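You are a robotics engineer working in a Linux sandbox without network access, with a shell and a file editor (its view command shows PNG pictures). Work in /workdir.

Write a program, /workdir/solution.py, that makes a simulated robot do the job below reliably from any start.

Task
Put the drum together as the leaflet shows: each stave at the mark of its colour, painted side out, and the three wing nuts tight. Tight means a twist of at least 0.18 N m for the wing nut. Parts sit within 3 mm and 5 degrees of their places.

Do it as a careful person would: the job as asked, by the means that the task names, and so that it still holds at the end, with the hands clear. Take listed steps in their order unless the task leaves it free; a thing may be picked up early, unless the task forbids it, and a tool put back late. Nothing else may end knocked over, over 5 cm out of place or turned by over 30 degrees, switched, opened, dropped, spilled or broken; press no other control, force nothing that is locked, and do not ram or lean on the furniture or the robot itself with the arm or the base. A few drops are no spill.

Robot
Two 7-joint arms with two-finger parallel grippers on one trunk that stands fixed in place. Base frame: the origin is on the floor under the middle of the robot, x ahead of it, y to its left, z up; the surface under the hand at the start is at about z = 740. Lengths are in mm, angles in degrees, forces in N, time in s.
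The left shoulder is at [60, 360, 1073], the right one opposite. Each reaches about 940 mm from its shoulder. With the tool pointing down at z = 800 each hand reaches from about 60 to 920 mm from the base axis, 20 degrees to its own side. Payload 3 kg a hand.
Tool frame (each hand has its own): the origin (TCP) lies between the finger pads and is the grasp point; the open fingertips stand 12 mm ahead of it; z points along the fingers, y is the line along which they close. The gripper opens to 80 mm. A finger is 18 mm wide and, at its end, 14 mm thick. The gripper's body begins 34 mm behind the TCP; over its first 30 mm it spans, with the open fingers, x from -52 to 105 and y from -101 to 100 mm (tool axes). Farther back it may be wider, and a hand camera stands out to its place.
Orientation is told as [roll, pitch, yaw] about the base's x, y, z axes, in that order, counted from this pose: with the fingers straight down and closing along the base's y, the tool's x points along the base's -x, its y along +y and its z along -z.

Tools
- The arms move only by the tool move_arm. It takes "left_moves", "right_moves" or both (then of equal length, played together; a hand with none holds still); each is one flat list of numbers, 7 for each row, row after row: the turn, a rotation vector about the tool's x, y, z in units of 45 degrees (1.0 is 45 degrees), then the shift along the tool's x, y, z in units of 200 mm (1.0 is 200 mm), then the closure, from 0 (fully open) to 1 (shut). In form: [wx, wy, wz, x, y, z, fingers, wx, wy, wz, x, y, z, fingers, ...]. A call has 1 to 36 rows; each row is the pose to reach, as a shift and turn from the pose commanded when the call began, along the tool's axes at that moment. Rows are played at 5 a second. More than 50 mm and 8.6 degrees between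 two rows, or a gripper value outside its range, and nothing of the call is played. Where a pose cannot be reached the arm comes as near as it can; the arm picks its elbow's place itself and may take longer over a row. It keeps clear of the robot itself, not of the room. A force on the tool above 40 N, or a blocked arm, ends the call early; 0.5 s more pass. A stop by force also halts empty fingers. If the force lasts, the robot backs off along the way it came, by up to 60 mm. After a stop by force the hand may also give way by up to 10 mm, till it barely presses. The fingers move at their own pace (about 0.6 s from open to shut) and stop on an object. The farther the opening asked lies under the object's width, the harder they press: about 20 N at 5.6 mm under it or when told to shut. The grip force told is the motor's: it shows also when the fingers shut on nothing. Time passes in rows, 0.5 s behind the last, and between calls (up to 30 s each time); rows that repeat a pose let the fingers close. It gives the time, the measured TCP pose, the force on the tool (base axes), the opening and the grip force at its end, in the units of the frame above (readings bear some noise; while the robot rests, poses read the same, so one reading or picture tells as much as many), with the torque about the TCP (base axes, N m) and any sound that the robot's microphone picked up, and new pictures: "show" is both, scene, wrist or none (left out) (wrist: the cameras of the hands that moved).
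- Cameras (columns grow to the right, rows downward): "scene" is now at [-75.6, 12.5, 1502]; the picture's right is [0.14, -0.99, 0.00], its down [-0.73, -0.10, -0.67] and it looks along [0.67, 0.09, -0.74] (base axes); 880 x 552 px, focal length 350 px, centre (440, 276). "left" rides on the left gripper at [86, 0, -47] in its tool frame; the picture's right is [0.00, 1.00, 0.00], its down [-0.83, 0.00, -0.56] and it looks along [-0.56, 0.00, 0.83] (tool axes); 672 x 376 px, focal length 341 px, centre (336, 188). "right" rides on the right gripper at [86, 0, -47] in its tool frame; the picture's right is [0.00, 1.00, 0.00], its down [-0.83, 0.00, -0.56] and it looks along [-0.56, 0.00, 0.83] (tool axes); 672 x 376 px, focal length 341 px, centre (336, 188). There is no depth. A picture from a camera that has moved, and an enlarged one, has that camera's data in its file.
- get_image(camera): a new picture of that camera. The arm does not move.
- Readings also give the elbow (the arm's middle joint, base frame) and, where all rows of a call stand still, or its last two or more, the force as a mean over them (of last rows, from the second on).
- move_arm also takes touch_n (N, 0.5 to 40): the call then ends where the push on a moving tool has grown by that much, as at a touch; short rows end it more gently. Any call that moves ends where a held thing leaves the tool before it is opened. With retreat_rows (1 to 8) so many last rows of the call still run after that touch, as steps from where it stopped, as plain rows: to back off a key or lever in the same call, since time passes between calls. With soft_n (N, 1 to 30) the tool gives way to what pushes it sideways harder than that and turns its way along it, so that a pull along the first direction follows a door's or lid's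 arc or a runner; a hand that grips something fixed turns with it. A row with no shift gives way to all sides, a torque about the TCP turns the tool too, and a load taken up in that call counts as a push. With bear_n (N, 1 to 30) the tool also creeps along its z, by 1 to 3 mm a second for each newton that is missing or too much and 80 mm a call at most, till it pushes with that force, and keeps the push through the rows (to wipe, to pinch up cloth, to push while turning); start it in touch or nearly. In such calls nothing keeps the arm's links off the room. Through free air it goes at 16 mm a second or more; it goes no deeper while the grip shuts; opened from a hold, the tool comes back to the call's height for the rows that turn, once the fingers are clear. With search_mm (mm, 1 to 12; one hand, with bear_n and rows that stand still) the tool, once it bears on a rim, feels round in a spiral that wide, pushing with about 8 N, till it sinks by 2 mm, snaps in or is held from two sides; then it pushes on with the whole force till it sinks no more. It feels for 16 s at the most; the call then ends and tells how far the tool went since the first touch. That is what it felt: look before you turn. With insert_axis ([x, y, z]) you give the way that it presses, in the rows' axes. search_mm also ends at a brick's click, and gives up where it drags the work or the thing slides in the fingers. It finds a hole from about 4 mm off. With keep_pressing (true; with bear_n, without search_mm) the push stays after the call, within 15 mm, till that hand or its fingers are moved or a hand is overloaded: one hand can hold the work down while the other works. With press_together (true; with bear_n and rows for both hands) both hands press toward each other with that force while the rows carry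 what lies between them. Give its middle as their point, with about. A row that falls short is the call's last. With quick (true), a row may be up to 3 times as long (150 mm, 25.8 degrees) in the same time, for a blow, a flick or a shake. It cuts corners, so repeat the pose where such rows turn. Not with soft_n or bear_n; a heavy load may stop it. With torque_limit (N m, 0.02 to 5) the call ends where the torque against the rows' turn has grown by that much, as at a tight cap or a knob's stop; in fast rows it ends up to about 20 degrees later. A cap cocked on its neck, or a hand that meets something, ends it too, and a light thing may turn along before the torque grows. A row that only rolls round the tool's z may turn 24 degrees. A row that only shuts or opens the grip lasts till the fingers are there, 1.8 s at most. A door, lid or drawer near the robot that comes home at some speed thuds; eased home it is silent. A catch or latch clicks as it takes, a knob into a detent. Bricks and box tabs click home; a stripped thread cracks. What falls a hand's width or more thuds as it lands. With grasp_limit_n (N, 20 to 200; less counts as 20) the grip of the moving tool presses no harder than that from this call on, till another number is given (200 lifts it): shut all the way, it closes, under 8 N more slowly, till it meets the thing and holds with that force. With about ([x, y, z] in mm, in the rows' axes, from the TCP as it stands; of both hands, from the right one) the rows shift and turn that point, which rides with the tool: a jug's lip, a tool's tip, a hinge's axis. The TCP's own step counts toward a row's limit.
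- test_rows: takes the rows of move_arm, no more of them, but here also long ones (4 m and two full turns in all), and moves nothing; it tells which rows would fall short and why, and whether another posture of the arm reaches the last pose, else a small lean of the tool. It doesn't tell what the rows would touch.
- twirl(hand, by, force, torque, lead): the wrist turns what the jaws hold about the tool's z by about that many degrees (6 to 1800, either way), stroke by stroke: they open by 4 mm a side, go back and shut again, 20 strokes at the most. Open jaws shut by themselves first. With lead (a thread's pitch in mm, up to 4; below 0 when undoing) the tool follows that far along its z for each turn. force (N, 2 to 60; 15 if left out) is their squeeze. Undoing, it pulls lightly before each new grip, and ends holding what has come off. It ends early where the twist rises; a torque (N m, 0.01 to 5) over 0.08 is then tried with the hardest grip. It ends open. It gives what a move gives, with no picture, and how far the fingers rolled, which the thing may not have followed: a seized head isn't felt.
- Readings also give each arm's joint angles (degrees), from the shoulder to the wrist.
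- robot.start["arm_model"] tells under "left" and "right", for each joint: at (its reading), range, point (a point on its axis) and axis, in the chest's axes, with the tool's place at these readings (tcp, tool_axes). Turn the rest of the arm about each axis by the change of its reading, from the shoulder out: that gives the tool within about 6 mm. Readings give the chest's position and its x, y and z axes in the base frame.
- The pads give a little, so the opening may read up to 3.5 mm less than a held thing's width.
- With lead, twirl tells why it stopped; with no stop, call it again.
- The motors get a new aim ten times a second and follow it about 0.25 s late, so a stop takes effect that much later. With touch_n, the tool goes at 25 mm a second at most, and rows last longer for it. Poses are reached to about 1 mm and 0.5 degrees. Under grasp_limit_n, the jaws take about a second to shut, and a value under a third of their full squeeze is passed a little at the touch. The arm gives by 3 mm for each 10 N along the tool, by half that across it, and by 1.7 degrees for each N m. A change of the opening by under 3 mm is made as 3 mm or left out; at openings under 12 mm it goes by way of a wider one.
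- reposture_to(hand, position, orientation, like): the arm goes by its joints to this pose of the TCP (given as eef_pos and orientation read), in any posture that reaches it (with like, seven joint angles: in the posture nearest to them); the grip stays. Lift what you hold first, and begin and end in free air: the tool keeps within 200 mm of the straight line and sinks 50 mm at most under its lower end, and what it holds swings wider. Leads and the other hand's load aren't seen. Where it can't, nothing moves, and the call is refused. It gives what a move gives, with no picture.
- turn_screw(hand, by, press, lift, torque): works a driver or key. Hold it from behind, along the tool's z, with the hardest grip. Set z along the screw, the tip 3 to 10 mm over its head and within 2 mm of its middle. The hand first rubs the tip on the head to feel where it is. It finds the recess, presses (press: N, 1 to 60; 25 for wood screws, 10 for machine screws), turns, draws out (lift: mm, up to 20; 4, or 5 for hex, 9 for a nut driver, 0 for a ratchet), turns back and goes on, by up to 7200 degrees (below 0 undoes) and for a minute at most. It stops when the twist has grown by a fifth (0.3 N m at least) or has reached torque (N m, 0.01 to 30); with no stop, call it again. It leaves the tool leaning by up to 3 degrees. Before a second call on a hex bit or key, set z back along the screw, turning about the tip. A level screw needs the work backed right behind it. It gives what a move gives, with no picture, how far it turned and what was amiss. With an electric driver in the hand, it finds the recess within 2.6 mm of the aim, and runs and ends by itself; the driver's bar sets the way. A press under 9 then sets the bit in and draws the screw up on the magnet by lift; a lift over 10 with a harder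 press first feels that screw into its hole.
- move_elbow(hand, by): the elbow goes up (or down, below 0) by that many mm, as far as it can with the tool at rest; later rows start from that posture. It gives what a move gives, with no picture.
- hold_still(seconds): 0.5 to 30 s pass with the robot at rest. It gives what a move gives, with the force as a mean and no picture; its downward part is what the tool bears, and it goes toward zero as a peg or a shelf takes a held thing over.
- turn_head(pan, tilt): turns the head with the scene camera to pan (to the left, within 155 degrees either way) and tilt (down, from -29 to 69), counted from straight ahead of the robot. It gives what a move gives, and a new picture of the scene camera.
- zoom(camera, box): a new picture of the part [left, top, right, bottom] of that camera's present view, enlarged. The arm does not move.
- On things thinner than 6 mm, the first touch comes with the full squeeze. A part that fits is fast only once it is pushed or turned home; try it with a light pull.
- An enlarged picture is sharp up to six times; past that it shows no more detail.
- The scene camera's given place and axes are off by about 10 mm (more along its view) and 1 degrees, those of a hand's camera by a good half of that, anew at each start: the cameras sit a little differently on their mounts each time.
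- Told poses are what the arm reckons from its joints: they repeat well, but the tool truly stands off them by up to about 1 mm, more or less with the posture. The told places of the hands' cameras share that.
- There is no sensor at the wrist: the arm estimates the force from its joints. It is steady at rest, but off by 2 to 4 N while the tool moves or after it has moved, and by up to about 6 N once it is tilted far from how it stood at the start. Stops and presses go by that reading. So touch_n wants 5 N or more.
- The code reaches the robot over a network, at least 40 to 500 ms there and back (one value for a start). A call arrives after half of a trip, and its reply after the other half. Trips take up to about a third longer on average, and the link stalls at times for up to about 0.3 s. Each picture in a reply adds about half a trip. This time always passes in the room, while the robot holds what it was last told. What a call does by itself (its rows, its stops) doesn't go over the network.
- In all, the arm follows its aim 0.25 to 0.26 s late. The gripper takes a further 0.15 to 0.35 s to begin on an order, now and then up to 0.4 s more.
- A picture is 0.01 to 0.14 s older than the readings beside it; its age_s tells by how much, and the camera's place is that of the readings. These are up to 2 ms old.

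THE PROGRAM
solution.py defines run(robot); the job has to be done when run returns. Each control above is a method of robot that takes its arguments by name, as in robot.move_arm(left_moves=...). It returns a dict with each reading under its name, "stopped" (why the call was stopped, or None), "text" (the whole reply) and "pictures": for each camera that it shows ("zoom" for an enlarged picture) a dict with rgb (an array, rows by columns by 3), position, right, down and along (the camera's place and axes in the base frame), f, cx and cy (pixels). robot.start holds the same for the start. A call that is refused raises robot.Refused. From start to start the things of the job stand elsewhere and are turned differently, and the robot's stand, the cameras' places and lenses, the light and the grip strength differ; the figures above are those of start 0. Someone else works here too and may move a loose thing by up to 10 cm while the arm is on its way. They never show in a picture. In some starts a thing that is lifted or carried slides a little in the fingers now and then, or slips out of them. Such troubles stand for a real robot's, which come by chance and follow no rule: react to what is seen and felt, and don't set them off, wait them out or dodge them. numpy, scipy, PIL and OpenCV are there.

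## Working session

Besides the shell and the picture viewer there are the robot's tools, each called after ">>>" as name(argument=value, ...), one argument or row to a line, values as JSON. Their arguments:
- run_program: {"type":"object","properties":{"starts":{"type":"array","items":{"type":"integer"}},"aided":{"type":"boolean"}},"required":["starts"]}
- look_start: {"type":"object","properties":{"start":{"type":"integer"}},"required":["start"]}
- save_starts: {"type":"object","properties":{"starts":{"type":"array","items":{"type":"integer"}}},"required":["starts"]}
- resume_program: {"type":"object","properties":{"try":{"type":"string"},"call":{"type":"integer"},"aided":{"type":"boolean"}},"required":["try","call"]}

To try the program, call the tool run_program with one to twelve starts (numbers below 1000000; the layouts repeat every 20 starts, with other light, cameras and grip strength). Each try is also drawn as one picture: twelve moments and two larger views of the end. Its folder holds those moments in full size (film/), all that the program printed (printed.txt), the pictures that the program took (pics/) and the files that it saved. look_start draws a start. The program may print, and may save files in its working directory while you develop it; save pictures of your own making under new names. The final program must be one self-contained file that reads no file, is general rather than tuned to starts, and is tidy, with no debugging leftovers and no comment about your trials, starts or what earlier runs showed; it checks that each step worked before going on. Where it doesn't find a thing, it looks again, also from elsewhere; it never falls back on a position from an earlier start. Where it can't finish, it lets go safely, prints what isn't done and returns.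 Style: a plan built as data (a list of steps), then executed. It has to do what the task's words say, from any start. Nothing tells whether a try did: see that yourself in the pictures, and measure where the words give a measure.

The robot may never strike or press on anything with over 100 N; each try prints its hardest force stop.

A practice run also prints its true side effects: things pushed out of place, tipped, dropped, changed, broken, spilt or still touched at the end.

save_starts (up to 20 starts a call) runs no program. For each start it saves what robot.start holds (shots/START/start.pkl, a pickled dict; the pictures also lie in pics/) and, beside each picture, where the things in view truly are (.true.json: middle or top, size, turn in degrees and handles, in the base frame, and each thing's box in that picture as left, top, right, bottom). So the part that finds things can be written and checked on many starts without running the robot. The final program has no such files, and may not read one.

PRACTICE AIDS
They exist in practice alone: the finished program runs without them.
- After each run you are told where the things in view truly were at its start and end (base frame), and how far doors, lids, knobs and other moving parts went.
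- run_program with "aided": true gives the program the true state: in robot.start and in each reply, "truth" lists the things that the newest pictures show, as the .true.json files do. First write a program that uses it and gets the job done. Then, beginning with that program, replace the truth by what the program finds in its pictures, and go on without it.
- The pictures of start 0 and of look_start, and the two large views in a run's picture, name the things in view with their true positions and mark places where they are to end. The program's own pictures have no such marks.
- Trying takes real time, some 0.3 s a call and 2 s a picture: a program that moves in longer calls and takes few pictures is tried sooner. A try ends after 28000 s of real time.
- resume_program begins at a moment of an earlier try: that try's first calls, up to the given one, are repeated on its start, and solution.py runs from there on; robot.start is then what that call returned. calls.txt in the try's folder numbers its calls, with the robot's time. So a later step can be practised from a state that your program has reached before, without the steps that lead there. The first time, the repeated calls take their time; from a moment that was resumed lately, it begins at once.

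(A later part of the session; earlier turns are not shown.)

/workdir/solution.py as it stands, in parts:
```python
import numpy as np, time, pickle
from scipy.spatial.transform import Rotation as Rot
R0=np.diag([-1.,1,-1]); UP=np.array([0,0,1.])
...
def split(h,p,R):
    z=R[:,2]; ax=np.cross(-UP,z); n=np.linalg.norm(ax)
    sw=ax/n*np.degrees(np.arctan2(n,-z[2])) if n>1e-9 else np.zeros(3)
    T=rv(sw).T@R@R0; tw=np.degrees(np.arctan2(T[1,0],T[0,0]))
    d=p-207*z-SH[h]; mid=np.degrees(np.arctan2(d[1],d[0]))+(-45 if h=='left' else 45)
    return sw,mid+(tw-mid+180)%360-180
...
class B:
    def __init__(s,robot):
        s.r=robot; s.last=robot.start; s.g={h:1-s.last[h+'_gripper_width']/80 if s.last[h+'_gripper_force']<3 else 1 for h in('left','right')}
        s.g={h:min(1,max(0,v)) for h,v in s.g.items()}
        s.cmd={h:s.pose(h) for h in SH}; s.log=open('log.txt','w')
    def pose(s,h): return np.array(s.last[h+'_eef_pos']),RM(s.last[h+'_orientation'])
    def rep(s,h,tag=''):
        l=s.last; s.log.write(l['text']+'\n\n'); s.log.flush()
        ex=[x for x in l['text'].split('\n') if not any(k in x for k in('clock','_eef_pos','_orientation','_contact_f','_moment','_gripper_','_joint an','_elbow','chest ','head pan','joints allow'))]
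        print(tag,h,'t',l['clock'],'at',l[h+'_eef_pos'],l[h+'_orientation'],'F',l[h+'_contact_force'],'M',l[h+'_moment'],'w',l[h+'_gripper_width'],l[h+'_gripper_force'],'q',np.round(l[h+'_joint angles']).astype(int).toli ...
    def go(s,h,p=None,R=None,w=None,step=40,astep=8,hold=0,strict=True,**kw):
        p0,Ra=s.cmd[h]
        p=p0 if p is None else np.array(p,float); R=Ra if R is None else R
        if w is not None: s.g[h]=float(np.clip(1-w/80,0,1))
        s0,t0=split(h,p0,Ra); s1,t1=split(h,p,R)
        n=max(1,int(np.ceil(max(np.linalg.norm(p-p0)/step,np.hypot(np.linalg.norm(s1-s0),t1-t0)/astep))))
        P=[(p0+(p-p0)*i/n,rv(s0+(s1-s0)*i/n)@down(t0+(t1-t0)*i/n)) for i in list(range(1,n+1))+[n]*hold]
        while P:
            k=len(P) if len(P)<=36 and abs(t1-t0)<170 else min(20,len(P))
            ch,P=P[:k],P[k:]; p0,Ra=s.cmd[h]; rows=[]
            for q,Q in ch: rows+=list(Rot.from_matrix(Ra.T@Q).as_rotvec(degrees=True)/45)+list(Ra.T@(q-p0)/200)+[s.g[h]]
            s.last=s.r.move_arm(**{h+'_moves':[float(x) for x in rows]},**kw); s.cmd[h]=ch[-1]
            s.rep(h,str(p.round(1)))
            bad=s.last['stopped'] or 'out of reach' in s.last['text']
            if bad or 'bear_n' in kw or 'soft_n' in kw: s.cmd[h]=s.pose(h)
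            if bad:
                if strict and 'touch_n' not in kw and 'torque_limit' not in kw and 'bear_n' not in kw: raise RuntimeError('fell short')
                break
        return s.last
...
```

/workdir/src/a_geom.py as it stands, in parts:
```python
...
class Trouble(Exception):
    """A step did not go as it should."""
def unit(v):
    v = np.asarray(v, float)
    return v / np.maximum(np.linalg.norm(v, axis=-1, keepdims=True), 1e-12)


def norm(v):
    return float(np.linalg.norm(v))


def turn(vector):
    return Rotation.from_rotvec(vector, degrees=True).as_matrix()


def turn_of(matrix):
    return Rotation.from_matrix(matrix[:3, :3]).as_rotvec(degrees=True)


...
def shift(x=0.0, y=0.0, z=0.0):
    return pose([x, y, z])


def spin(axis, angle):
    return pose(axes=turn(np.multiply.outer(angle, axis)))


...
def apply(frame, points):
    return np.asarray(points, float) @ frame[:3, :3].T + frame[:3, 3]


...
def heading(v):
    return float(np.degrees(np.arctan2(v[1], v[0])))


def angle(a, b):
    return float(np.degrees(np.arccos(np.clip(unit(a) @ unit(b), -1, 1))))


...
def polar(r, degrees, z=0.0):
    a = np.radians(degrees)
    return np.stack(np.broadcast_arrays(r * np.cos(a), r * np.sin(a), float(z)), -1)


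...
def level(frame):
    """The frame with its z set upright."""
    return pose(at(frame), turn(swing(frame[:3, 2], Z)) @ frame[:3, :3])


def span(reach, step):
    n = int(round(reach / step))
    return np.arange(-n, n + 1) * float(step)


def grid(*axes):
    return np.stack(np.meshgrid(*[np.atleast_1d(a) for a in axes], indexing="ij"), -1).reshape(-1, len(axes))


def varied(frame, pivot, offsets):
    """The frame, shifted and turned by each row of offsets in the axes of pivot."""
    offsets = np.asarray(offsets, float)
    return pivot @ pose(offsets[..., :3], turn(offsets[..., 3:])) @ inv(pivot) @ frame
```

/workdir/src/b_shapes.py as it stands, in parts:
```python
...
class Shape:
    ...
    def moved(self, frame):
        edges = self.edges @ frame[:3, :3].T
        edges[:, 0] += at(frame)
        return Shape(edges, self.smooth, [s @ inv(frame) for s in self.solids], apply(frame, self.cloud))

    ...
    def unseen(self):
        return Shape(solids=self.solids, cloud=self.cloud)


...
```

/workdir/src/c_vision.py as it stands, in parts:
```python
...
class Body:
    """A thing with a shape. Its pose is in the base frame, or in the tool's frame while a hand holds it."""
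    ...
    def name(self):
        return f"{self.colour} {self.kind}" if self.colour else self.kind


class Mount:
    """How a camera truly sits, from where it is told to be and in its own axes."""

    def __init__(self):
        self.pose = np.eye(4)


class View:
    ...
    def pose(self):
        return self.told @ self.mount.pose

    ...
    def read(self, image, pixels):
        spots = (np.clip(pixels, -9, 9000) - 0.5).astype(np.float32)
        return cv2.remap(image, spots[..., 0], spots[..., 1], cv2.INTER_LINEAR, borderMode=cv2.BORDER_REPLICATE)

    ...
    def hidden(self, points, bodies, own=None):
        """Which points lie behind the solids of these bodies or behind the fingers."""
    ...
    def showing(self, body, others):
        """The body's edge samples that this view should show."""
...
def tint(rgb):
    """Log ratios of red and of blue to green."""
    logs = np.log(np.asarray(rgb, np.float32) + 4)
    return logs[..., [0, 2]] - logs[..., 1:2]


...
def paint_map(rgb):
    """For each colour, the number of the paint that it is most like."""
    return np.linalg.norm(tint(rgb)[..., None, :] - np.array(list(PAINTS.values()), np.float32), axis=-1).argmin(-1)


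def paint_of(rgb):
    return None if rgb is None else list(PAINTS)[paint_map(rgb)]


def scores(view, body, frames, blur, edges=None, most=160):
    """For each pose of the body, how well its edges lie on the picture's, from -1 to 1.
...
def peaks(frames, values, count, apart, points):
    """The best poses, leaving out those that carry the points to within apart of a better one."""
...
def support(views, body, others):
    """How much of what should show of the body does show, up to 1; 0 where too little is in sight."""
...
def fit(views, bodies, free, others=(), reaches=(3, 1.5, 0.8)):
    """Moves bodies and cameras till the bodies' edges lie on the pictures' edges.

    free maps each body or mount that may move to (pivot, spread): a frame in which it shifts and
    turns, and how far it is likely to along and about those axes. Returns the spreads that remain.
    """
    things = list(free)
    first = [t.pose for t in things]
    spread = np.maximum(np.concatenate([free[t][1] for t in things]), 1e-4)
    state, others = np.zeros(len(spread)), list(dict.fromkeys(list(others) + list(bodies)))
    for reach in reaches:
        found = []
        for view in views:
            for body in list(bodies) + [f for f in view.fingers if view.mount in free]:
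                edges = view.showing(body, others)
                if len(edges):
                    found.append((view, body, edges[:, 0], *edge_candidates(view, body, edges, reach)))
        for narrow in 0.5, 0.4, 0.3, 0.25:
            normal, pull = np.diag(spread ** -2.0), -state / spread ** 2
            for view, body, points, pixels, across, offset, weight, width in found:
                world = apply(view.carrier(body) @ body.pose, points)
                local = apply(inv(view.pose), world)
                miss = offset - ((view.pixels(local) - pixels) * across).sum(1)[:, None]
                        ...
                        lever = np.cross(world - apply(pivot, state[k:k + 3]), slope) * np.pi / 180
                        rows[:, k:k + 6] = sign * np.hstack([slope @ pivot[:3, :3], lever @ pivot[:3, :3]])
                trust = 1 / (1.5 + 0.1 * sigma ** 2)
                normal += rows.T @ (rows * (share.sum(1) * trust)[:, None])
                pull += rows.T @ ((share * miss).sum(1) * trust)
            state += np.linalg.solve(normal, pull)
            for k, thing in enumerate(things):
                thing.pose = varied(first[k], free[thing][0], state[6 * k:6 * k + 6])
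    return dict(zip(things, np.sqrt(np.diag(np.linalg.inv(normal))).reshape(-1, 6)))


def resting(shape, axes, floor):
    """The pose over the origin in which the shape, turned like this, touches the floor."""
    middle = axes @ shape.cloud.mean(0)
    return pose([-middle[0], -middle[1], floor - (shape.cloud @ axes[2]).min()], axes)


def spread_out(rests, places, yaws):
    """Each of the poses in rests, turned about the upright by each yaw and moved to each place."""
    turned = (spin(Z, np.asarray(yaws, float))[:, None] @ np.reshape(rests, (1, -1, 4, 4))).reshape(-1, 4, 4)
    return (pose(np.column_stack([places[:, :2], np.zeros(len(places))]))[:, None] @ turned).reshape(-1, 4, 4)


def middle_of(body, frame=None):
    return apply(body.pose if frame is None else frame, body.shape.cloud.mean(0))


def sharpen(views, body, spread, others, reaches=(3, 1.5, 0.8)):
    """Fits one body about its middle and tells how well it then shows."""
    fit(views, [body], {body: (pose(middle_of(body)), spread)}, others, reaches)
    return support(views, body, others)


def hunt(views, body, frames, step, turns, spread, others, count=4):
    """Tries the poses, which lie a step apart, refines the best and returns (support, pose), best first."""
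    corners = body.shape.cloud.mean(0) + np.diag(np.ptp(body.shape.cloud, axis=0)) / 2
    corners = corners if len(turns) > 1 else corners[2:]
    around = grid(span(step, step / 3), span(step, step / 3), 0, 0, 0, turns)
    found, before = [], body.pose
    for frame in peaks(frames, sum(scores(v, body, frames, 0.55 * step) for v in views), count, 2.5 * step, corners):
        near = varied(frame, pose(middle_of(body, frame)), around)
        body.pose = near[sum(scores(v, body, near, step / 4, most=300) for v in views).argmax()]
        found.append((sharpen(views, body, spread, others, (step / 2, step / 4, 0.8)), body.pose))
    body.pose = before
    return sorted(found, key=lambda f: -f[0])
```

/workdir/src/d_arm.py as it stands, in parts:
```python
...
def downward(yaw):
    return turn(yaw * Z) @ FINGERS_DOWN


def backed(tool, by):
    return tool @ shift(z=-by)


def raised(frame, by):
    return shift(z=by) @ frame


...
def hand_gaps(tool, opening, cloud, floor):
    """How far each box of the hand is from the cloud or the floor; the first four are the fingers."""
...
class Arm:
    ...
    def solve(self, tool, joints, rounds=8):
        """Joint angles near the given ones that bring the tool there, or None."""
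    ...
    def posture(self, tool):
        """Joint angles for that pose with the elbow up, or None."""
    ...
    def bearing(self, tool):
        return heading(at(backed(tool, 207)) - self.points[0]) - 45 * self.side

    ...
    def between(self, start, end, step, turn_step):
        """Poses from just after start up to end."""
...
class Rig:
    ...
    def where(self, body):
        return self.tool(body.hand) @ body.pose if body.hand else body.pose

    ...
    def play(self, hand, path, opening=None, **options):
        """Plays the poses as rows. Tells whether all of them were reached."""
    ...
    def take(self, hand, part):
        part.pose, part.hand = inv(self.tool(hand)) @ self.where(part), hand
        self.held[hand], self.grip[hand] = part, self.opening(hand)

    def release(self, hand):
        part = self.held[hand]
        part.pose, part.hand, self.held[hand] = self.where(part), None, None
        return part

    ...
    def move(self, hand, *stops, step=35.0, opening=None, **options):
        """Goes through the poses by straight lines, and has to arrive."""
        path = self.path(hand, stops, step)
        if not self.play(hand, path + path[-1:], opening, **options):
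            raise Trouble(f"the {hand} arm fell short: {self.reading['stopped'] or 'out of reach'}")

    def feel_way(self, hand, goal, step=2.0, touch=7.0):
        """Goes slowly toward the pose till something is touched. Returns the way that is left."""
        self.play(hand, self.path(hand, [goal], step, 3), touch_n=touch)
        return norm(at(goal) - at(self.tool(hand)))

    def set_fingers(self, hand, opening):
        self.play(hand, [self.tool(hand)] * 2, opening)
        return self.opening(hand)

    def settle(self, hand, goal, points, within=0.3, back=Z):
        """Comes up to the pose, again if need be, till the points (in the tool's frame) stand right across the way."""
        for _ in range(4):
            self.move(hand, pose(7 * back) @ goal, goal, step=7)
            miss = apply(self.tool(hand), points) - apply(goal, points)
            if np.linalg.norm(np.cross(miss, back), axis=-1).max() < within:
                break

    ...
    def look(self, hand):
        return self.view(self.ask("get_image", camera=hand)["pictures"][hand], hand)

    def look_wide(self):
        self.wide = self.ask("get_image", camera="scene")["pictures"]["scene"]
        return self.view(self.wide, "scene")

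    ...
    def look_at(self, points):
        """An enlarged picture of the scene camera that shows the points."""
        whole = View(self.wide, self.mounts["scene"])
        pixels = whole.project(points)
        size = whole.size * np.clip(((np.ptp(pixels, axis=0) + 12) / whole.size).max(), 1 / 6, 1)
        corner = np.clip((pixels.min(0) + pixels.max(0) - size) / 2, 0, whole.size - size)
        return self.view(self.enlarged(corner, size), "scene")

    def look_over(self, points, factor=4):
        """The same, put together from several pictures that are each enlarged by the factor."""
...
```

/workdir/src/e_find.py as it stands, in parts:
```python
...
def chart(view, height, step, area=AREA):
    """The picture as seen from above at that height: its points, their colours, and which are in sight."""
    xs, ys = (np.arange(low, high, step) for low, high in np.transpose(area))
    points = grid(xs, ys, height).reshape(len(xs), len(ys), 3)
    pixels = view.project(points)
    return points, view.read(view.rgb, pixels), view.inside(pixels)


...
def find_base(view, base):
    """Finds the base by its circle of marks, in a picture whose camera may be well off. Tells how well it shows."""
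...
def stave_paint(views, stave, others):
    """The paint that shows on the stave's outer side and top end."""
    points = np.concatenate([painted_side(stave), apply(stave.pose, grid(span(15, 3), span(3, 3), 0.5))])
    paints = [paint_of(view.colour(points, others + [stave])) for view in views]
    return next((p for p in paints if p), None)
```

```bash
cd /workdir && python - <<'EOF'
s=open('src/c_vision.py').read()
a=s.index('def hunt(')
s=s[:a]+'''def hunt(views, body, frames, step, turns, spread, others, count=4, nearby=False):
    """Tries the poses, which lie a step apart, refines the best and returns (support, pose), best first.

    With nearby, the poses are so near the body's present one that the same edges show.
    """
    corners = body.shape.cloud.mean(0) + np.diag(np.ptp(body.shape.cloud, axis=0)) / 2
    corners = corners if len(turns) > 1 else corners[2:]
    around = grid(span(step, step / 3), span(step, step / 3), 0, 0, 0, turns)
    edges = [view.showing(body, others) if nearby else None for view in views]
    found, before = [], body.pose
    coarse = sum(scores(v, body, frames, 0.55 * step, e) for v, e in zip(views, edges))
    for frame in peaks(frames, coarse, count, 2.5 * step, corners):
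        near = varied(frame, pose(middle_of(body, frame)), around)
        body.pose = near[sum(scores(v, body, near, step / 4, e, 300) for v, e in zip(views, edges)).argmax()]
        found.append((sharpen(views, body, spread, others, (step / 2, step / 4, 0.8)), body.pose))
    body.pose = before
    return sorted(found, key=lambda f: -f[0])


'''
open('src/c_vision.py','w').write(s)
EOF
cat > src/f_bench.py <<'EOF'
# ---------------------------------------------------------------- what is on the table

SHOWS = {"base": 0.3, "stave": 0.35, "ring": 0.45, "head": 0.4, "hoop": 0.45, "buffer": 0.55, "nut": 0.42}


class Bench:
    """Knows where things are, and keeps that up to date."""

    def __init__(self, rig):
        self.rig, self.floor = rig, TABLE
        self.base = Body("base", BASE, shift(z=TABLE))
        self.parts = [Body(kind, shape, shift(z=TABLE)) for kind, shape, count in (
            ("ring", RING, 1), ("hoop", HOOP, 1), ("head", HEAD, 1), ("buffer", BUFFER, 3), ("nut", NUT, 3))
            for _ in range(count)]
        for part in self.parts:
            part.known = False
        self.furniture, self.marks, self.rack, self.bare = [], [], None, None
        self.crowd = (None, None, None)

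    @property
    def bodies(self):
        return [self.base] + self.furniture + [p for p in self.parts if p.known]

    def obstacles(self, leave_out=None):
        """The surface points of all that lies or stands about, and a search tree over them."""
        bodies = [b for b in self.bodies if b is not leave_out and not b.hand]
        key = [b.pose.tobytes() for b in bodies]
        if key != self.crowd[0]:
            cloud = np.concatenate([apply(b.pose, b.shape.cloud) for b in bodies])
            cloud = cloud[np.unique(np.round(cloud / 3), axis=0, return_index=True)[1]]
            self.crowd = (key, cloud, cKDTree(cloud))
        return self.crowd[1:]

    def overview(self):
        corners = grid(AREA[:, 0], AREA[:, 1] * [0.9, 0.9], [TABLE])
        return self.rig.look_over(np.concatenate([corners, corners[2:] + 120 * Z]))

    def calibrate(self, hand, views):
        """Works out how the hand's camera sits, from its views of the base and of its own fingers."""
        mount, seen = self.rig.mounts[hand], []
        for view in views:
            probe = Body("base", BASE, self.base.pose)
            if find_base(view, probe) > SHOWS["base"]:
                thirds = round(heading((inv(self.base.pose) @ probe.pose)[:, 0]) / 120)
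                seen.append((view, inv(view.pose) @ probe.pose @ spin(Z, -120 * thirds)))
        if len(seen) < 3:
            raise Trouble(f"the {hand} camera does not see the base")
        points = np.concatenate([polar(70, [0, 90, 180, 270], BASE_HEIGHT), polar(ROD_RADIUS, [0, 120, 240], 100)])
        start = seen[0][0].told @ seen[0][1]

        def unpack(x):
            return pose(x[:3], turn(x[3:6])), pose(at(start) + x[6:9], turn((heading(start[:, 0]) + x[9]) * Z))

        def misses(x):
            sits, base = unpack(x)
            gaps = [apply(view.told @ sits @ local, points) - apply(base, points) for view, local in seen]
            return np.r_[np.ravel(gaps), x[:6] * 0.02, (base[2, 3] - self.floor) * 0.5]

        mount.pose, self.base.pose = unpack(least_squares(misses, np.zeros(10), loss="soft_l1").x)
        pivot = inv(views[0].told) @ views[0].tools[hand]
        fit(views, [], {mount: (pivot, [1.5, 1.5, 1.5, 0.02, 0.02, 0.1])}, reaches=(2, 1, 0.5))
        sharpen([view for view, _ in seen], self.base, [2, 2, 2, 0.02, 0.02, 1], [])
        self.floor = self.base.pose[2, 3]

    def take_stock(self, view, seen_base):
        """With the base measured by the hands, sets the scene camera right and finds all else."""
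        mount, turns = view.mount, round(heading((inv(self.base.pose) @ seen_base)[:, 0]) / 120)
        mount.pose = inv(view.told) @ self.base.pose @ spin(Z, 120 * turns) @ inv(seen_base) @ view.pose
        fit([view], [self.base], {mount: (mount.pose, [10, 10, 20, 1, 1, 1])})
        self.marks = [paint_of(view.colour(apply(self.base.pose, polar(75, 20 + 40 * k + span(12, 2), BASE_HEIGHT)), [self.base]))
                      for k in range(9)]
        self.find_rack(view)
        self.find_leaflets(self.rig.look_wide())
        self.find_missing([view])
        flat = [p for p in self.parts if p.known and p.kind != "stave"]
        free = {p: (pose(middle_of(p)), [3, 3, 0.1, 0.1, 0.1, 3]) for p in flat}
        fit([view], [self.base] + flat, {**free, mount: (mount.pose, [3, 3, 3, 0.3, 0.3, 0.3])}, self.bodies)
        self.map_table(view)

    def find_rack(self, view):
        probe = Body("rack", FULL_RACK, np.eye(4))
        places = grid(*(np.arange(low, high, 7.0) for low, high in np.transpose(AREA)))
        for yaws in 90 + span(30, 6), 270 + span(150, 6):
            found = hunt([view], probe, spread_out(shift(z=self.floor), places, yaws), 7, span(4, 1), FLAT, [self.base])
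            if found and found[0][0] > 0.55:
                break
        if not found or found[0][0] < 0.4:
            raise Trouble("the rack of staves is not in sight")
        self.rack = Body("rack", RACK, found[0][1])
        self.furniture.append(self.rack)
        staves = [Body("stave", STAVE, self.rack.pose @ shift(*p, RACK_HEIGHT + STAVE_LENGTH)) for p in RACK_PLACES]
        self.parts += staves
        for stave in staves:
            stave.colour = stave_paint([view], stave, self.bodies)

    def find_leaflets(self, view):
        probe = Body("leaflet", LEAFLET, np.eye(4))
        frames = spread_out(shift(z=self.floor), grid(np.arange(600, 1100, 9.0), np.arange(-500, 900, 9.0)), span(24, 3))
        for quality, frame in hunt([view], probe, frames, 9, span(3, 1), [10, 10, 1, 0.3, 0.3, 5], self.bodies, 10):
            if quality > 0.42 and all(norm(at(frame) - at(b.pose)) > 380 for b in self.furniture if b.kind == "leaflet"):
                self.furniture.append(Body("leaflet", LEAFLET, frame))

    def find_missing(self, views, area=AREA):
        """Looks for the parts whose place is not known."""
        for kind in "ring", "hoop", "head", "buffer", "nut":
            missing = [p for p in self.parts if p.kind == kind and not p.known]
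            if missing:
                finder = find_small if kind in ("buffer", "nut") else find_round
                found = finder(views, missing[0], self.floor, self.bodies, area)
                for quality, frame in found:
                    middle = middle_of(missing[0], frame)
                    taken = any(norm(middle - middle_of(p)) < 15 for p in self.parts if p.known and p.kind == kind)
                    if quality > SHOWS[kind] and not taken:
                        missing[0].pose, missing[0].known = frame, True
                        missing.pop(0)
                        if not missing:
                            break

    def map_table(self, view):
        """Notes how far each spot of the table is from its edge and from things that are not the job's."""
        points, image, seen = chart(view, self.floor, 5.0)
        tints = tint(cv2.GaussianBlur(image, (0, 0), 0.8))
        wood = abs(tints - np.median(tints[paint_map(image) == 3], 0)).max(-1) < 0.17
        covered = view.hidden(points.reshape(-1, 3), self.bodies).reshape(wood.shape)
        free = ndimage.binary_closing(seen & (wood | ndimage.binary_dilation(covered, iterations=2)))
        self.bare = points.reshape(-1, 3), 5 * ndimage.distance_transform_edt(free).ravel()

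    def free_spots(self, room, part, count=6):
        """Spots of the bare table with that much room around, the handiest first."""
        points, margin = self.bare
        apart = cKDTree(self.obstacles(part)[0][:, :2]).query(points[:, :2])[0]
        merit = np.minimum(apart, room + 70) + np.minimum(margin, room + 40) - 0.12 * np.linalg.norm(points[:, :2] - [520, 0], axis=1)
        merit[(margin < room) | (apart < room)] = -np.inf
        spots = []
        while len(spots) < count and np.isfinite(merit.max()):
            spots.append(points[merit.argmax()])
            merit[np.linalg.norm(points - spots[-1], axis=1) < 70] = -np.inf
        return spots

    def drum_outline(self):
        return apply(self.base.pose, np.concatenate([polar(115, span(180, 30), z) for z in (0, ROD_HEIGHT + 10)]))

    def follow_base(self, before):
        for part in self.parts:
            if part.placed:
                part.pose = self.base.pose @ inv(before) @ part.pose

    def track_base(self, scene, close=None):
        """Finds the base again in a picture of the scene camera, and more exactly in one from a hand."""
        before, spread = self.base.pose, [2, 2, 0.05, 0.01, 0.01, 1]
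        if sharpen([scene], self.base, spread, self.bodies, (1.5, 0.8)) < 0.45:
            self.base.pose = before
            for reach, step in (12, 2), (130, 4):
                offsets = grid(span(reach, step), span(reach, step), 0, 0, 0, span(4 + reach / 5, step))
                found = hunt([scene], self.base, varied(before, pose(at(before)), offsets), step, span(2, 0.7), spread,
                             [b for b in self.bodies if b.hand], 4, True) if reach < 0 else self.hunt_drum(scene, offsets, step)
                if found and found[0][0] > SHOWS["base"]:
                    self.base.pose = found[0][1]
                    break
            else:
                raise Trouble("the base is not where it was")
        self.follow_base(before)
        if close:
            before = self.base.pose
            sharpen([close], self.base, [0.7, 0.7, 0.3, 0.05, 0.05, 0.2], self.bodies, (1.5, 1, 0.6))
            self.follow_base(before)
            scene.mount = Mount(scene.mount.pose)
            pivot = inv(scene.told) @ pose(middle_of(self.base))
            fit([scene], [self.base], {scene.mount: (pivot, [1, 1, 0.5, 0.05, 0.05, 0.2])}, self.bodies, (1.5, 0.8))
            scene.fingers = [Body("fingers", f.shape.unseen(), f.pose, f.hand) for f in scene.fingers]

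    def hunt_drum(self, scene, offsets, step):
        back = inv(self.base.pose)
        drum = Body("drum", sum((p.shape.unseen().moved(back @ p.pose) for p in self.parts if p.placed), BASE), self.base.pose)
        frames = varied(drum.pose, pose(at(drum.pose)), offsets)
        return hunt([scene], drum, frames, step, span(2, 0.7), [2, 2, 0.05, 0.01, 0.01, 1], [b for b in self.bodies if b.hand], 4, True)

    def track_held(self, views, part):
        """Measures how the part sits in the fingers, also where it has slid."""
        pivot, before, others = np.eye(4), part.pose, self.bodies
        fit(views, [part], {part: (pivot, [1, 0.5, 0.3, 1.5, 1.5, 1.5])}, others, (2, 1, 0.6))
        found = [(support(views, part, others) + 0.04, part.pose)]
        offsets = grid(span(8, 1), 0, np.arange(-2, 15), 0, span(14, 0.7), 0)
        frames, part.pose = varied(before, pivot, offsets), before
        values = sum(scores(view, part, frames, 0.8, view.showing(part, others)) for view in views)
        for part.pose in peaks(frames, values, 3, 3, part.shape.cloud[[0, -1]]):
            fit(views, [part], {part: (pivot, [1.5, 0.5, 1.5, 1.5, 1.5, 1.5])}, others, (2, 1, 0.6))
            found.append((support(views, part, others), part.pose))
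        quality, part.pose = max(found, key=lambda f: f[0])
        return quality

    def spot(self, views, part):
        """Finds a part again that is lying or standing about where it was. Tells whether it did."""
        before, others = part.pose, self.bodies
        spread = [2, 2, 0.4, 2, 2, 3] if part.kind in ("stave", "nut", "buffer") else [2, 2, 0.4, 0.5, 0.5, 2]
        offsets = grid(span(6, 1.2), span(6, 1.2), 0, 0, 0, span(6, 3))
        found = hunt(views, part, varied(before, pose(middle_of(part)), offsets), 1.2, span(2, 1), spread, others, 3, True)
        if found and found[0][0] > SHOWS[part.kind]:
            part.pose = found[0][1]
        return part.pose is not before


EOF
python - <<'EOF'
s=open('/workdir/src/f_bench.py').read()
s=s.replace('''                found = hunt([scene], self.base, varied(before, pose(at(before)), offsets), step, span(2, 0.7), spread,
                             [b for b in self.bodies if b.hand], 4, True) if reach < 0 else self.hunt_drum(scene, offsets, step)
''','''                found = self.hunt_drum(scene, offsets, step)
''')
s=s.replace('''            scene.mount = Mount(scene.mount.pose)
''','''            scene.mount = Mount(scene.mount.pose)
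''').replace('''            scene.fingers = [Body("fingers", f.shape.unseen(), f.pose, f.hand) for f in scene.fingers]
''','')
open('/workdir/src/f_bench.py','w').write(s)
s=open('/workdir/src/c_vision.py').read()
s=s.replace('''    def __init__(self):
        self.pose = np.eye(4)
''','''    def __init__(self, frame=np.eye(4)):
        self.pose = frame
''')
s=s.replace('''            for body in list(bodies) + [f for f in view.fingers if view.mount in free]:
''','''            for body in bodies or view.fingers:
''')
s=s.replace('''    turns, and how far it is likely to along and about those axes. Returns the spreads that remain.
''','''    turns, and how far it is likely to along and about those axes. With no bodies, the fingers are fitted.
''').replace('''    return dict(zip(things, np.sqrt(np.diag(np.linalg.inv(normal))).reshape(-1, 6)))
''','')
open('/workdir/src/c_vision.py','w').write(s)
EOF
cat > src/g_moves.py <<'EOF'
# ---------------------------------------------------------------- grasps and routes


class Grasp:
    """The tool's pose in a part's frame, the opening to come with, and the width that the fingers then meet."""

    def __init__(self, tool, opening, width, cost=0.0):
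        self.tool, self.opening, self.width, self.cost = tool, opening, width, cost


def grasps_at(point, yaws, leans, depths, opening, width, cost=0.0):
    """Grasps from above that have the point at some depth beyond the TCP, leaning about the line of closing."""
    return [Grasp(backed(pose(point, downward(yaw) @ turn(lean * Y)), depth), opening, width, cost + abs(lean) / 120 + k / 8)
            for yaw in yaws for lean in leans for k, depth in enumerate(depths)]


def wall_grasps(radius, height, opening, width, bearings):
    return [g for b in bearings for g in grasps_at(polar(radius, b, height), (b - 90, b + 90), [0], [0], opening, width)]


GRASPS = {
    "stave": grasps_at([0, 0, -4], (0, 180), (0, -12, 12), [0], 26, 10.5),
    "ring": wall_grasps(67.3, 21, 40, 21, span(180, 15)[1:]),
    "head": wall_grasps(73.4, 24, 20, 7, span(180, 15)[1:]),
    "hoop": wall_grasps(82.4, 19, 18, 5.4, [b + 120 * k for b in (30, 45, 60, 75, 90) for k in range(3)]),
    "buffer": grasps_at([0, 0, 6], span(180, 30)[1:], (0, -15, 15, -28, 28, -64, 64), (7.5, 9), 34, 19.5),
    "nut": grasps_at([0, 0, 17.5], (0, 180), (0, -15, 15, -30, 30, -66, 66, -90, 90, -120, 120), (2, 7), 54, 39.5),
}


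class Planner:
    """Chooses hands, grasps and ways that keep clear of all that is known."""

    def __init__(self, rig, bench):
        self.rig, self.bench = rig, bench

    def strain(self, hand, tool, opening, part=None, hover=40):
        """How awkward it is to come to that pose and to leave it; infinite where it cannot be done."""
        arm, floor = self.rig.arms[hand], self.bench.floor
        twist, stretch = arm.twist(tool), max(arm.stretch(tool), arm.stretch(raised(tool, hover)))
        if twist > 150 or stretch > 706 or tool[2, 2] > -0.45:
            return np.inf
        cloud, tree = self.bench.obstacles(part)
        gaps, low = hand_gaps(tool, opening, cloud, floor)
        fingers, body = gaps[:4].min(), min(gaps[4:].min(), low[4:].min())
        if fingers < 1.2 or body < 4 or low[:4].min() < 0.8:
            return np.inf
        joints = arm.posture(tool)
        room = -1 if joints is None else arm.gap(joints, tree, floor)
        if room < 8:
            return np.inf
        return (np.exp(-fingers / 5) + 2 * np.exp(-body / 10) + 2 * np.exp(-room / 20) + (twist / 150) ** 4
                + (max(stretch - 640, 0) / 66) ** 2 + angle(tool[:3, 2], -Z) / 120)

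    def transfer(self, part, goals, rate, hands=HANDS):
        """The best (cost, hand, grasp, goal) that takes the part to one of the goals, or None.

        rate(hand, grasp, goal) tells the cost of putting it there.
        """
        picks = [(grasp.cost + self.strain(hand, part.pose @ grasp.tool, grasp.opening, part), hand, grasp)
                 for hand in hands for grasp in self.grasps(part)]
        best = (np.inf,)
        for cost, hand, grasp in sorted(picks, key=lambda p: p[0]):
            if cost >= best[0] - 0.1:
                break
            for goal in goals:
                total = cost + rate(hand, grasp, goal)
                if total < best[0]:
                    best = (total, hand, grasp, goal)
        return best if len(best) > 1 else None

    def grasps(self, part):
        """Those whose fingers close about level."""
        return [g for g in GRASPS[part.kind] if abs((part.pose @ g.tool)[2, 1]) < (0.75 if part.kind == "stave" else 0.4)]

    def room_along(self, hand, path, opening):
        """The least room that the hand, the arm and what is held have along the path."""
        arm, held, floor = self.rig.arms[hand], self.rig.held[hand], self.bench.floor
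        (cloud, tree), joints, least = self.bench.obstacles(), self.rig.joints(hand), np.inf
        load = apply(held.pose, held.shape.cloud[::3]) if held else None
        for tool in path:
            joints = arm.solve(tool, joints, 20)
            if joints is None:
                return -np.inf
            least = min(least, np.min(hand_gaps(tool, opening, cloud, floor)), arm.gap(joints, tree, floor) + 8)
            if held:
                points = apply(tool, load)
                least = min(least, tree.query(points, distance_upper_bound=60)[0].min(), points[:, 2].min() - floor)
        return least

    def travel(self, hand, goal, opening=None):
        """Goes up as far as is needed, across, and down to the pose."""
        rig, arm, start = self.rig, self.rig.arms[hand], self.rig.tool(hand)
        width = max(rig.opening(hand), opening or 0)
        ways = []
        for height in max(start[2, 3], goal[2, 3]) + np.arange(0, 360, 20):
            if height > 1200:
                break
            first, last = (self.drawn_in(arm, raised(frame, height - frame[2, 3])) for frame in (start, goal))
            for stops in [first, last], [first, self.midway(arm, first, last), last]:
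                across = [first] + [f for a, b in zip(stops, stops[1:]) for f in arm.between(a, b, 20, 8)]
                ways.append((self.room_along(hand, across, width), stops))
                if ways[-1][0] > -np.inf:
                    break
            if ways[-1][0] > 20:
                break
        room, stops = max(ways, key=lambda w: w[0])
        if room < 6:
            raise Trouble(f"there is no way for the {hand} arm")
        rig.move(hand, *stops, goal, opening=opening, step=30 if rig.held[hand] else 40)

    @staticmethod
    def drawn_in(arm, tool):
        """The pose, moved toward the shoulder if the arm would be stretched."""
        excess = max(arm.stretch(tool) - 700, 0)
        return pose(1.2 * excess * unit((arm.points[0] - at(tool)) * [1, 1, 0])) @ tool

    @staticmethod
    def midway(arm, first, last):
        """A pose half way at a comfortable distance from the shoulder, with the tool upright."""
        middle = level(arm.between(first, last, norm(at(last) - at(first)) / 2 + 1, 400)[0] @ spin(X, 180)) @ spin(X, 180)
        way = (at(middle) - arm.points[0]) * [1, 1, 0]
        return pose(unit(way) * (np.clip(norm(way), 480, 620) - norm(way))) @ middle

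    def park(self, hand):
        goal = pose([380, 600 * self.rig.arms[hand].side, 1100], downward(0))
        if norm(at(goal) - at(self.rig.tool(hand))) > 20:
            self.travel(hand, goal)

    def call_up(self, hand):
        """Makes room for that hand."""
        self.park(HANDS[hand == "left"])


EOF
cat > src/h_work.py <<'EOF'
# ---------------------------------------------------------------- the work

TIGHT = 0.3


class Step:
    """One part to put in its seat, which is a pose in the base's frame.

    entry is how far above the seat the part first meets what takes it.
    """

    def __init__(self, kind, seat, entry, turns=(0,), colour=None):
        self.kind, self.seat, self.entry, self.turns, self.colour = kind, seat, entry, turns, colour
        self.part, self.tries, self.done = None, 0, False

    @property
    def name(self):
        return f"{self.colour} {self.kind}" if self.colour else self.kind


def make_plan(marks):
    """The leaflet's steps, in its order."""
    any_way = span(180, 15)[1:]
    rods = [polar(ROD_RADIUS, 120 * k) for k in range(3)]
    plan = [Step("stave", spin(Z, 20 + 40 * k - 90) @ shift(0, SLOT_RADIUS + 0.15, BASE_HEIGHT + STAVE_LENGTH), TENON, colour=colour)
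            for colour in ("red", "white", "blue") for k in range(9) if marks[k] == colour]
    plan += [Step("ring", shift(z=136), 10.4, any_way), Step("head", shift(z=149), 8, any_way),
             Step("hoop", shift(z=159), 28, (0, 120, 240))]
    plan += [Step("buffer", pose(rod + 175 * Z), 25, any_way) for rod in rods]
    plan += [Step("nut", pose(rod + (ROD_HEIGHT - 1) * Z), 1, any_way) for rod in rods]
    return plan


class Worker:
    def __init__(self, robot):
        self.rig = Rig(robot)
        self.bench = Bench(self.rig)
        self.planner = Planner(self.rig, self.bench)
        self.plan = []

    def prepare(self):
        """Finds the base, sets the three cameras right on it, finds the parts and makes the plan."""
        rig, bench = self.rig, self.bench
        for hand in HANDS:
            start = rig.tool(hand)
            high = raised(start, max(1100 - start[2, 3], 0))
            rig.move(hand, high, pose([380, 600 * rig.arms[hand].side, high[2, 3]], downward(0)), step=45)
        rig.look_wide()
        overview = bench.overview()
        if find_base(overview, bench.base) < SHOWS["base"]:
            raise Trouble("the base is not in sight")
        seen_base = bench.base.pose
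        bench.base.pose = level(raised(seen_base, TABLE - seen_base[2, 3]))
        for hand in "right", "left":
            self.planner.call_up(hand)
            target, views = at(bench.base.pose) + BASE_HEIGHT * Z, []
            for yaw, opening in (-50, 80), (0, 30), (50, 55):
                axes = downward(heading(target - rig.arms[hand].points[0]) + yaw)
                rig.move(hand, pose(target - axes @ apply(CAMERA, 345 * Z), axes), opening=opening)
                views.append(rig.look(hand))
            bench.calibrate(hand, views)
        bench.take_stock(overview, seen_base)
        self.plan = make_plan(bench.marks)

    def goals(self, step):
        return [self.bench.base.pose @ step.seat @ spin(Z, a) for a in step.turns]

    def rate_seat(self, step, part):
        cache = {}

        def rate(hand, grasp, goal):
            tool = goal @ grasp.tool
            if angle(tool[:3, 2], -Z) > (1 if step.kind == "nut" else 20):
                return np.inf
            key = hand, (np.round(tool[:3], 2) + 0.0).tobytes()
            if key not in cache:
                seated = raised(tool, {"hoop": 5}.get(step.kind, 0))
                cache[key] = self.planner.strain(hand, seated, grasp.width + 8, part, 170 if step.kind == "stave" else 60)
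                if step.kind == "nut":
                    arm = self.rig.arms[hand]
                    cache[key] += abs(arm.split(tool)[1] - arm.bearing(tool) - 115) / 20
            return cache[key]

        return rate

    def choose(self, step):
        """The loose part for the step and the way to bring it there, if it can go straight."""
        loose = [p for p in self.bench.parts if (p.kind, p.colour) == (step.kind, step.colour) and not p.placed]
        if not all(p.known for p in loose):
            self.seek()
        loose = [p for p in loose if p.known]
        if not loose:
            raise Trouble(f"the {step.name} is not to be found")
        ways = [(self.planner.transfer(p, self.goals(step), self.rate_seat(step, p)), p) for p in loose]
        way, part = min(ways, key=lambda w: w[0][0] if w[0] else np.inf)
        return part, way

    def seek(self):
        for hand in HANDS:
            self.planner.park(hand)
        view = self.bench.overview()
        self.bench.track_base(view)
        self.bench.find_missing([view])

    def pick(self, hand, part, grasp):
        """Takes the part. Tells whether it was where it was thought to be."""
        rig, bench, planned = self.rig, self.bench, part.pose
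        self.planner.call_up(hand)
        self.planner.travel(hand, backed(part.pose @ grasp.tool, 38), grasp.opening)
        view = rig.look(hand)
        if not bench.spot([view], part):
            part.known = False
            bench.find_missing([view], at(planned)[:2] + [[-130], [130]])
            return False
        tool = part.pose @ grasp.tool
        if angle(part.pose[:3, 2], planned[:3, 2]) < 3 and angle(planned[:3, 2], Z) < 3:
            tool = pose(at(tool), level(part.pose)[:3, :3] @ grasp.tool[:3, :3])
        rig.move(hand, backed(tool, 26))
        if rig.feel_way(hand, tool, 4) > 2.5:
            rig.move(hand, backed(tool, 38))
            raise Trouble(f"something is in the way of the fingers at the {part.name}")
        width = rig.set_fingers(hand, 0)
        if abs(width - grasp.width) > 3:
            rig.set_fingers(hand, grasp.opening)
            rig.move(hand, backed(tool, 38))
            raise Trouble(f"the fingers missed the {part.name}")
        rig.take(hand, part)
        part.pose = shift(y=-(part.pose @ grasp.tool)[1, 3]) @ part.pose
        rig.move(hand, raised(rig.tool(hand), 24), step=6)
        return True

    def let_go(self, hand, opening):
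        rig = self.rig
        part = rig.release(hand)
        rig.set_fingers(hand, opening)
        rig.move(hand, backed(rig.tool(hand), 38), step=12)
        return part

    def sight(self, hand, part):
        """Measures the base and the held part in one pair of pictures."""
        rig, bench = self.rig, self.bench
        load = apply(rig.where(part), part.shape.cloud)
        close, scene = rig.look(hand), rig.look_at(np.concatenate([bench.drum_outline(), load]))
        bench.track_base(scene, close)
        return bench.track_held([close, scene], part)

    def insert(self, hand, part, step, seat):
        """Brings the held part over its seat and lowers it in, trying round about where it meets an edge."""
        rig, bench = self.rig, self.bench
        outward = seat[:3, 1] * 6 if step.kind == "stave" else np.zeros(3)

        def aim(rise, aside=np.zeros(3)):
            return raised(bench.base.pose @ pose(aside) @ seat @ inv(part.pose), rise)

        self.planner.travel(hand, aim(STAVE_LENGTH + TENON + 22 if step.kind == "stave" else step.entry + 25, outward))
        self.sight(hand, part)
        if step.kind == "stave":
            rig.move(hand, aim(STAVE_LENGTH + TENON + 12, outward))
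        low = part.shape.cloud[part.shape.cloud[:, 2] < part.shape.cloud[:, 2].min() + 1]
        for nudge in (0, 0), (0, 0), (0.9, 0), (-0.9, 0), (0, 0.9), (0, -0.9), (1.8, 0), (-1.8, 0):
            if rig.feel_way(hand, aim(step.entry + 9, outward), 5) > 4:
                raise Trouble(f"the {part.name} met something on its way down")
            self.sight(hand, part)
            aside = (inv(bench.base.pose) @ aim(0))[:3, :2] @ nudge * [1, 1, 0]
            rig.settle(hand, aim(step.entry + 3, aside), apply(part.pose, low))
            rig.feel_way(hand, raised(rig.tool(hand), -7), 1)
            proud = (rig.tool(hand) - aim(0))[2, 3]
            if proud < step.entry - 2.5:
                rig.feel_way(hand, raised(rig.tool(hand), -proud - 4), 2, 9)
                proud = (rig.tool(hand) - aim(0))[2, 3]
            if proud < {"hoop": 10, "buffer": 4}.get(step.kind, 2.5):
                return
            rig.move(hand, raised(rig.tool(hand), step.entry + 8 - proud), step=6)
        raise Trouble(f"the {part.name} does not go in")

    def stage(self, part):
        """Puts a part that cannot go straight to its seat down upright, or at least where it is easier to take."""
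        bench, planner = self.bench, self.planner
        spots = np.array(bench.free_spots(40, part, 4))
        upright = [resting(part.shape, turn(tilt * Y), bench.floor) for tilt in (0, 16, -16)]
        for rests in upright, [resting(part.shape, part.pose[:3, :3], bench.floor)]:
            def rate(hand, grasp, goal):
                tilt = angle(goal[:3, 2], Z) / 16 if rests is upright else 0
                return tilt + planner.strain(hand, goal @ grasp.tool, grasp.opening, part)

            for spot in spots:
                way = planner.transfer(part, spread_out(rests, spot[None], span(180, 30)[1:]), rate)
                if way and norm(spot[:2] - at(part.pose)[:2]) + angle(way[3][:3, 2], part.pose[:3, 2]) > 40:
                    _, hand, grasp, goal = way
                    if self.pick(hand, part, grasp):
                        self.put_down(hand, part, goal, grasp.opening)
                        if rests is upright:
                            part.pose = level(part.pose)
                            part.pose[2, 3] = bench.floor
                    return
        raise Trouble(f"the {part.name} cannot be taken where it is")

    def put_down(self, hand, part, goal, opening):
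        self.planner.travel(hand, raised(goal @ inv(part.pose), 25))
        self.bench.track_held([self.rig.look(hand)], part)
        self.rig.feel_way(hand, raised(goal @ inv(part.pose), 8), 4)
        self.rig.feel_way(hand, raised(goal @ inv(part.pose), -3), 1.5, 5)
        self.let_go(hand, opening)

    def screw(self, hand, part, step):
        """Turns the nut, which sits on the rod's tip, down till it is tight."""
        rig, arm = self.rig, self.rig.arms[hand]

        def stroke(start, by, each, **options):
            path = [raised(start, -a / 360) @ spin(Z, a) for a in np.arange(each, by + 0.1, each)]
            return rig.play(hand, path, **options)

        start = rig.tool(hand)
        stroke(start, 240, 12, bear_n=5)
        rig.release(hand)
        part.placed = True
        axis = at(rig.tool(hand)) * [1, 1, 0]
        for count in range(40):
            rig.set_fingers(hand, 52)
            now = rig.tool(hand)
            now = pose(axis + now[2, 3] * Z, downward(arm.split(now)[1]))
            back = [now @ spin(Z, -a) for a in np.arange(20, 181, 20)]
            rig.play(hand, back + back[-1:])
            rig.set_fingers(hand, 0)
            if not stroke(back[-1], 180, 12, torque_limit=TIGHT):
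                break
        part.pose = rig.tool(hand) @ inv(start) @ part.pose if False else pose(at(rig.tool(hand)) - 19.5 * Z, rig.tool(hand)[:3, :3] @ FINGERS_DOWN)
        rig.set_fingers(hand, 52)
        rig.move(hand, backed(rig.tool(hand), 38), step=12)

    def do(self, step):
        rig, bench = self.rig, self.bench
        for _ in range(6):
            part, way = self.choose(step)
            if not way:
                self.stage(part)
                continue
            _, hand, grasp, goal = way
            seat = inv(bench.base.pose) @ goal
            if self.pick(hand, part, grasp):
                break
        else:
            raise Trouble(f"the {step.name} could not be taken")
        self.insert(hand, part, step, seat)
        if step.kind == "nut":
            self.screw(hand, part, step)
        else:
            self.let_go(hand, grasp.width + 10)
            part.pose, part.placed = bench.base.pose @ seat, True
        bench.spot([rig.look(hand)], part)
        step.part, step.done = part, True

    def carry_out(self):
        for step in self.plan:
            while not step.done:
                self.do(step)
        for hand in HANDS:
            self.planner.park(hand)


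def run(robot):
    worker = Worker(robot)
    worker.prepare()
    worker.carry_out()
EOF
cat > hooks.py <<'EOF'


# ======== development hooks
import pickle as _pk, zlib as _z, time as _t, traceback as _tb, base64 as _b64, io as _io
np.set_printoptions(precision=2,suppress=True,linewidth=200)
_LOG=open('log.txt','w') if not globals().get('OFFLINE') else __import__('sys').stdout
def say(*a): print(*a,file=_LOG,flush=True)
def _six(T): return np.r_[at(T),turn_of(T)]
def _strip(o):
    if isinstance(o,dict): return {k:(('crc',_z.crc32(np.ascontiguousarray(v).tobytes())) if k=='rgb' else _strip(v)) for k,v in o.items()}
    return o
class _Rec:
    def __init__(s,robot): s.robot=robot; s.start=robot.start; s.Refused=robot.Refused; s.n=0; s.f=open('calls.pkl','wb'); _pk.dump(_strip(robot.start),s.f)
    def __getattr__(s,name):
        def call(**k):
            s.n+=1
            try: r=getattr(s.robot,name)(**k)
            except s.robot.Refused as e:
                _pk.dump((name,k,str(e)),s.f); s.f.flush(); say('#',s.n,name,'REFUSED',e); raise
            _pk.dump((name,k,_strip(r)),s.f); s.f.flush()
            if name=='move_arm':
                h='left' if 'left_moves' in k else 'right'
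                ex=[x for x in r['text'].split('\n') if not any(q in x for q in('clock','_eef_pos','_orientation','_contact_f','_moment','_gripper_','_joint an','_elbow','chest ','head pan','joints allow'))]
                say('  #',s.n,h[0],len(k[h+'_moves'])//7,{a:b for a,b in k.items() if 'moves' not in a} or '','t',r['clock'],r[h+'_eef_pos'],r[h+'_orientation'],'F',r[h+'_contact_force'],'M',r[h+'_moment'],'w',r[h+'_gripper_width'],r[h+'_gripper_force'],ex or '')
            return r
        return call
_SHAPES={k:v for k,v in globals().items() if isinstance(v,Shape)}
_CLS={k:v for k,v in globals().items() if isinstance(v,type)}
class _P(_pk.Pickler):
    def persistent_id(s,o):
        if isinstance(o,Shape):
            for k,v in _SHAPES.items():
                if v is o: return 'S'+k
        if isinstance(o,type) and _CLS.get(o.__name__) is o and o.__name__ not in('cKDTree','Rotation'): return 'C'+o.__name__
        if hasattr(o,'Refused') and not isinstance(o,type): return 'R'
def _dump(w):
    w.bench.crowd=(None,None,None); w.rig.wide=dict(w.rig.wide); rgb=w.rig.wide['rgb']; w.rig.wide['rgb']=np.shape(rgb)
    rd=w.rig.reading; w.rig.reading={k:v for k,v in rd.items() if k not in('pictures','truth')}
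    f=_io.BytesIO(); _P(f).dump(w); w.rig.wide['rgb']=rgb; return _z.compress(f.getvalue())
def _undump(data,robot):
    class U(_pk.Unpickler):
        def persistent_load(s,k): return robot if k=='R' else (_SHAPES if k[0]=='S' else _CLS)[k[1:]]
    w=U(_io.BytesIO(_z.decompress(data))).load(); w.rig.wide['rgb']=np.zeros(w.rig.wide['rgb'],np.uint8); return w
def _wrap(cls,name,after=None,before=None):
    f=getattr(cls,name)
    def g(s,*a,**k):
        pre=before(s,*a,**k) if before else None; t=_t.process_time()
        r=f(s,*a,**k)
        if after: say(' ',name,*after(s,r,pre,*a,**k),'(%.1fs)'%(_t.process_time()-t))
        return r
    setattr(cls,name,g)
def _before_do(s,step):
    i=s.plan.index(step); n=getattr(s.rig.robot,'n',0); say('== step',i,step.name,'call',n,'t',s.rig.reading['clock'])
    if not globals().get('OFFLINE'): open('state_%02d_%04d.bin'%(i,n),'wb').write(_dump(s))
    if i>=STOP: raise SystemExit
_wrap(Worker,'do',before=_before_do)
_wrap(Worker,'choose',lambda s,r,p,step:(r[0].name,at(r[0].pose),r[1] and (round(r[1][0],2),r[1][1],'grasp',_six(r[1][2].tool@spin(Y,180)))))
_wrap(Bench,'calibrate',lambda s,r,p,h,v:(h,_six(s.rig.mounts[h].pose),'base',_six(s.base.pose),[round(support([x],s.base,[]),2) for x in v],[round(support([x],x.fingers[HANDS.index(h)],[]),2) for x in v]))
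_wrap(Bench,'take_stock',lambda s,r,p,*a:(_six(s.rig.mounts['scene'].pose),s.marks,[(b.name,at(b.pose).round().tolist()) for b in s.bodies if b.kind!='stave']))
_wrap(Bench,'find_missing',lambda s,r,p,*a:([(b.name,_six(b.pose).round().tolist() if b.known else None) for b in p],),lambda s,*a:[b for b in s.parts if not b.known])
_wrap(Bench,'track_base',lambda s,r,p,sc,cl=None:(_six(s.base.pose),'sup',[round(support([v],s.base,s.bodies),2) for v in(sc,cl) if v],'scene off',_six(inv(pose(middle_of(s.base)))@sc.pose@inv(sc.told@s.rig.mounts['scene'].pose)@pose(middle_of(s.base)))))
_wrap(Bench,'track_held',lambda s,r,p,v,part:(round(r,2),[round(support([x],part,s.bodies),2) for x in v],'moved',_six(part.pose@inv(p))),lambda s,v,part:part.pose)
_wrap(Bench,'spot',lambda s,r,p,v,part:(part.name,r,round(support(v,part,s.bodies),2),'at',at(part.pose),'moved',at(part.pose)-at(p),turn_of(part.pose@inv(p))),lambda s,v,part:part.pose)
_T=Trouble.__init__
def _ti(s,*a): _T(s,*a); say('!! TROUBLE',*a)
Trouble.__init__=_ti
_run=run
def run(robot):
    rec=_Rec(robot)
    try:
        if STATE:
            w=_undump(_b64.b64decode(STATE),rec); w.rig.reading=robot.start; exec(PATCH,globals(),{'w':w}); w.carry_out()
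        else: _run(rec)
    except SystemExit: pass
    except Exception: say(_tb.format_exc()); print(_tb.format_exc()[-400:])
    say('cpu',_t.process_time())
EOF
cat > build.py <<'EOF'
"""build.py [final] | [stop=N] [state=file] [patch=file]"""
import sys,glob,base64
A=dict(a.split('=',1) if '=' in a else (a,1) for a in sys.argv[1:])
s=''.join(open(f).read() for f in sorted(glob.glob('/workdir/src/*.py')))
if 'final' not in A:
    st=base64.b64encode(open(A['state'],'rb').read()).decode() if 'state' in A else ''
    s+=f"\nSTOP={A.get('stop',99)}\nSTATE={st!r}\nPATCH={open(A['patch']).read() if 'patch' in A else ''!r}\n"+open('/workdir/hooks.py').read()
open('/workdir/solution.py','w').write(s); compile(s,'solution.py','exec'); print(len(s.split('\n')),'lines')
EOF
python build.py && python -c "
import os,time; os.chdir('/tmp'); t=time.time(); exec(open('/workdir/solution.py').read()); print(time.time()-t)"
```

```text
1594 lines
1.200315237045288
```

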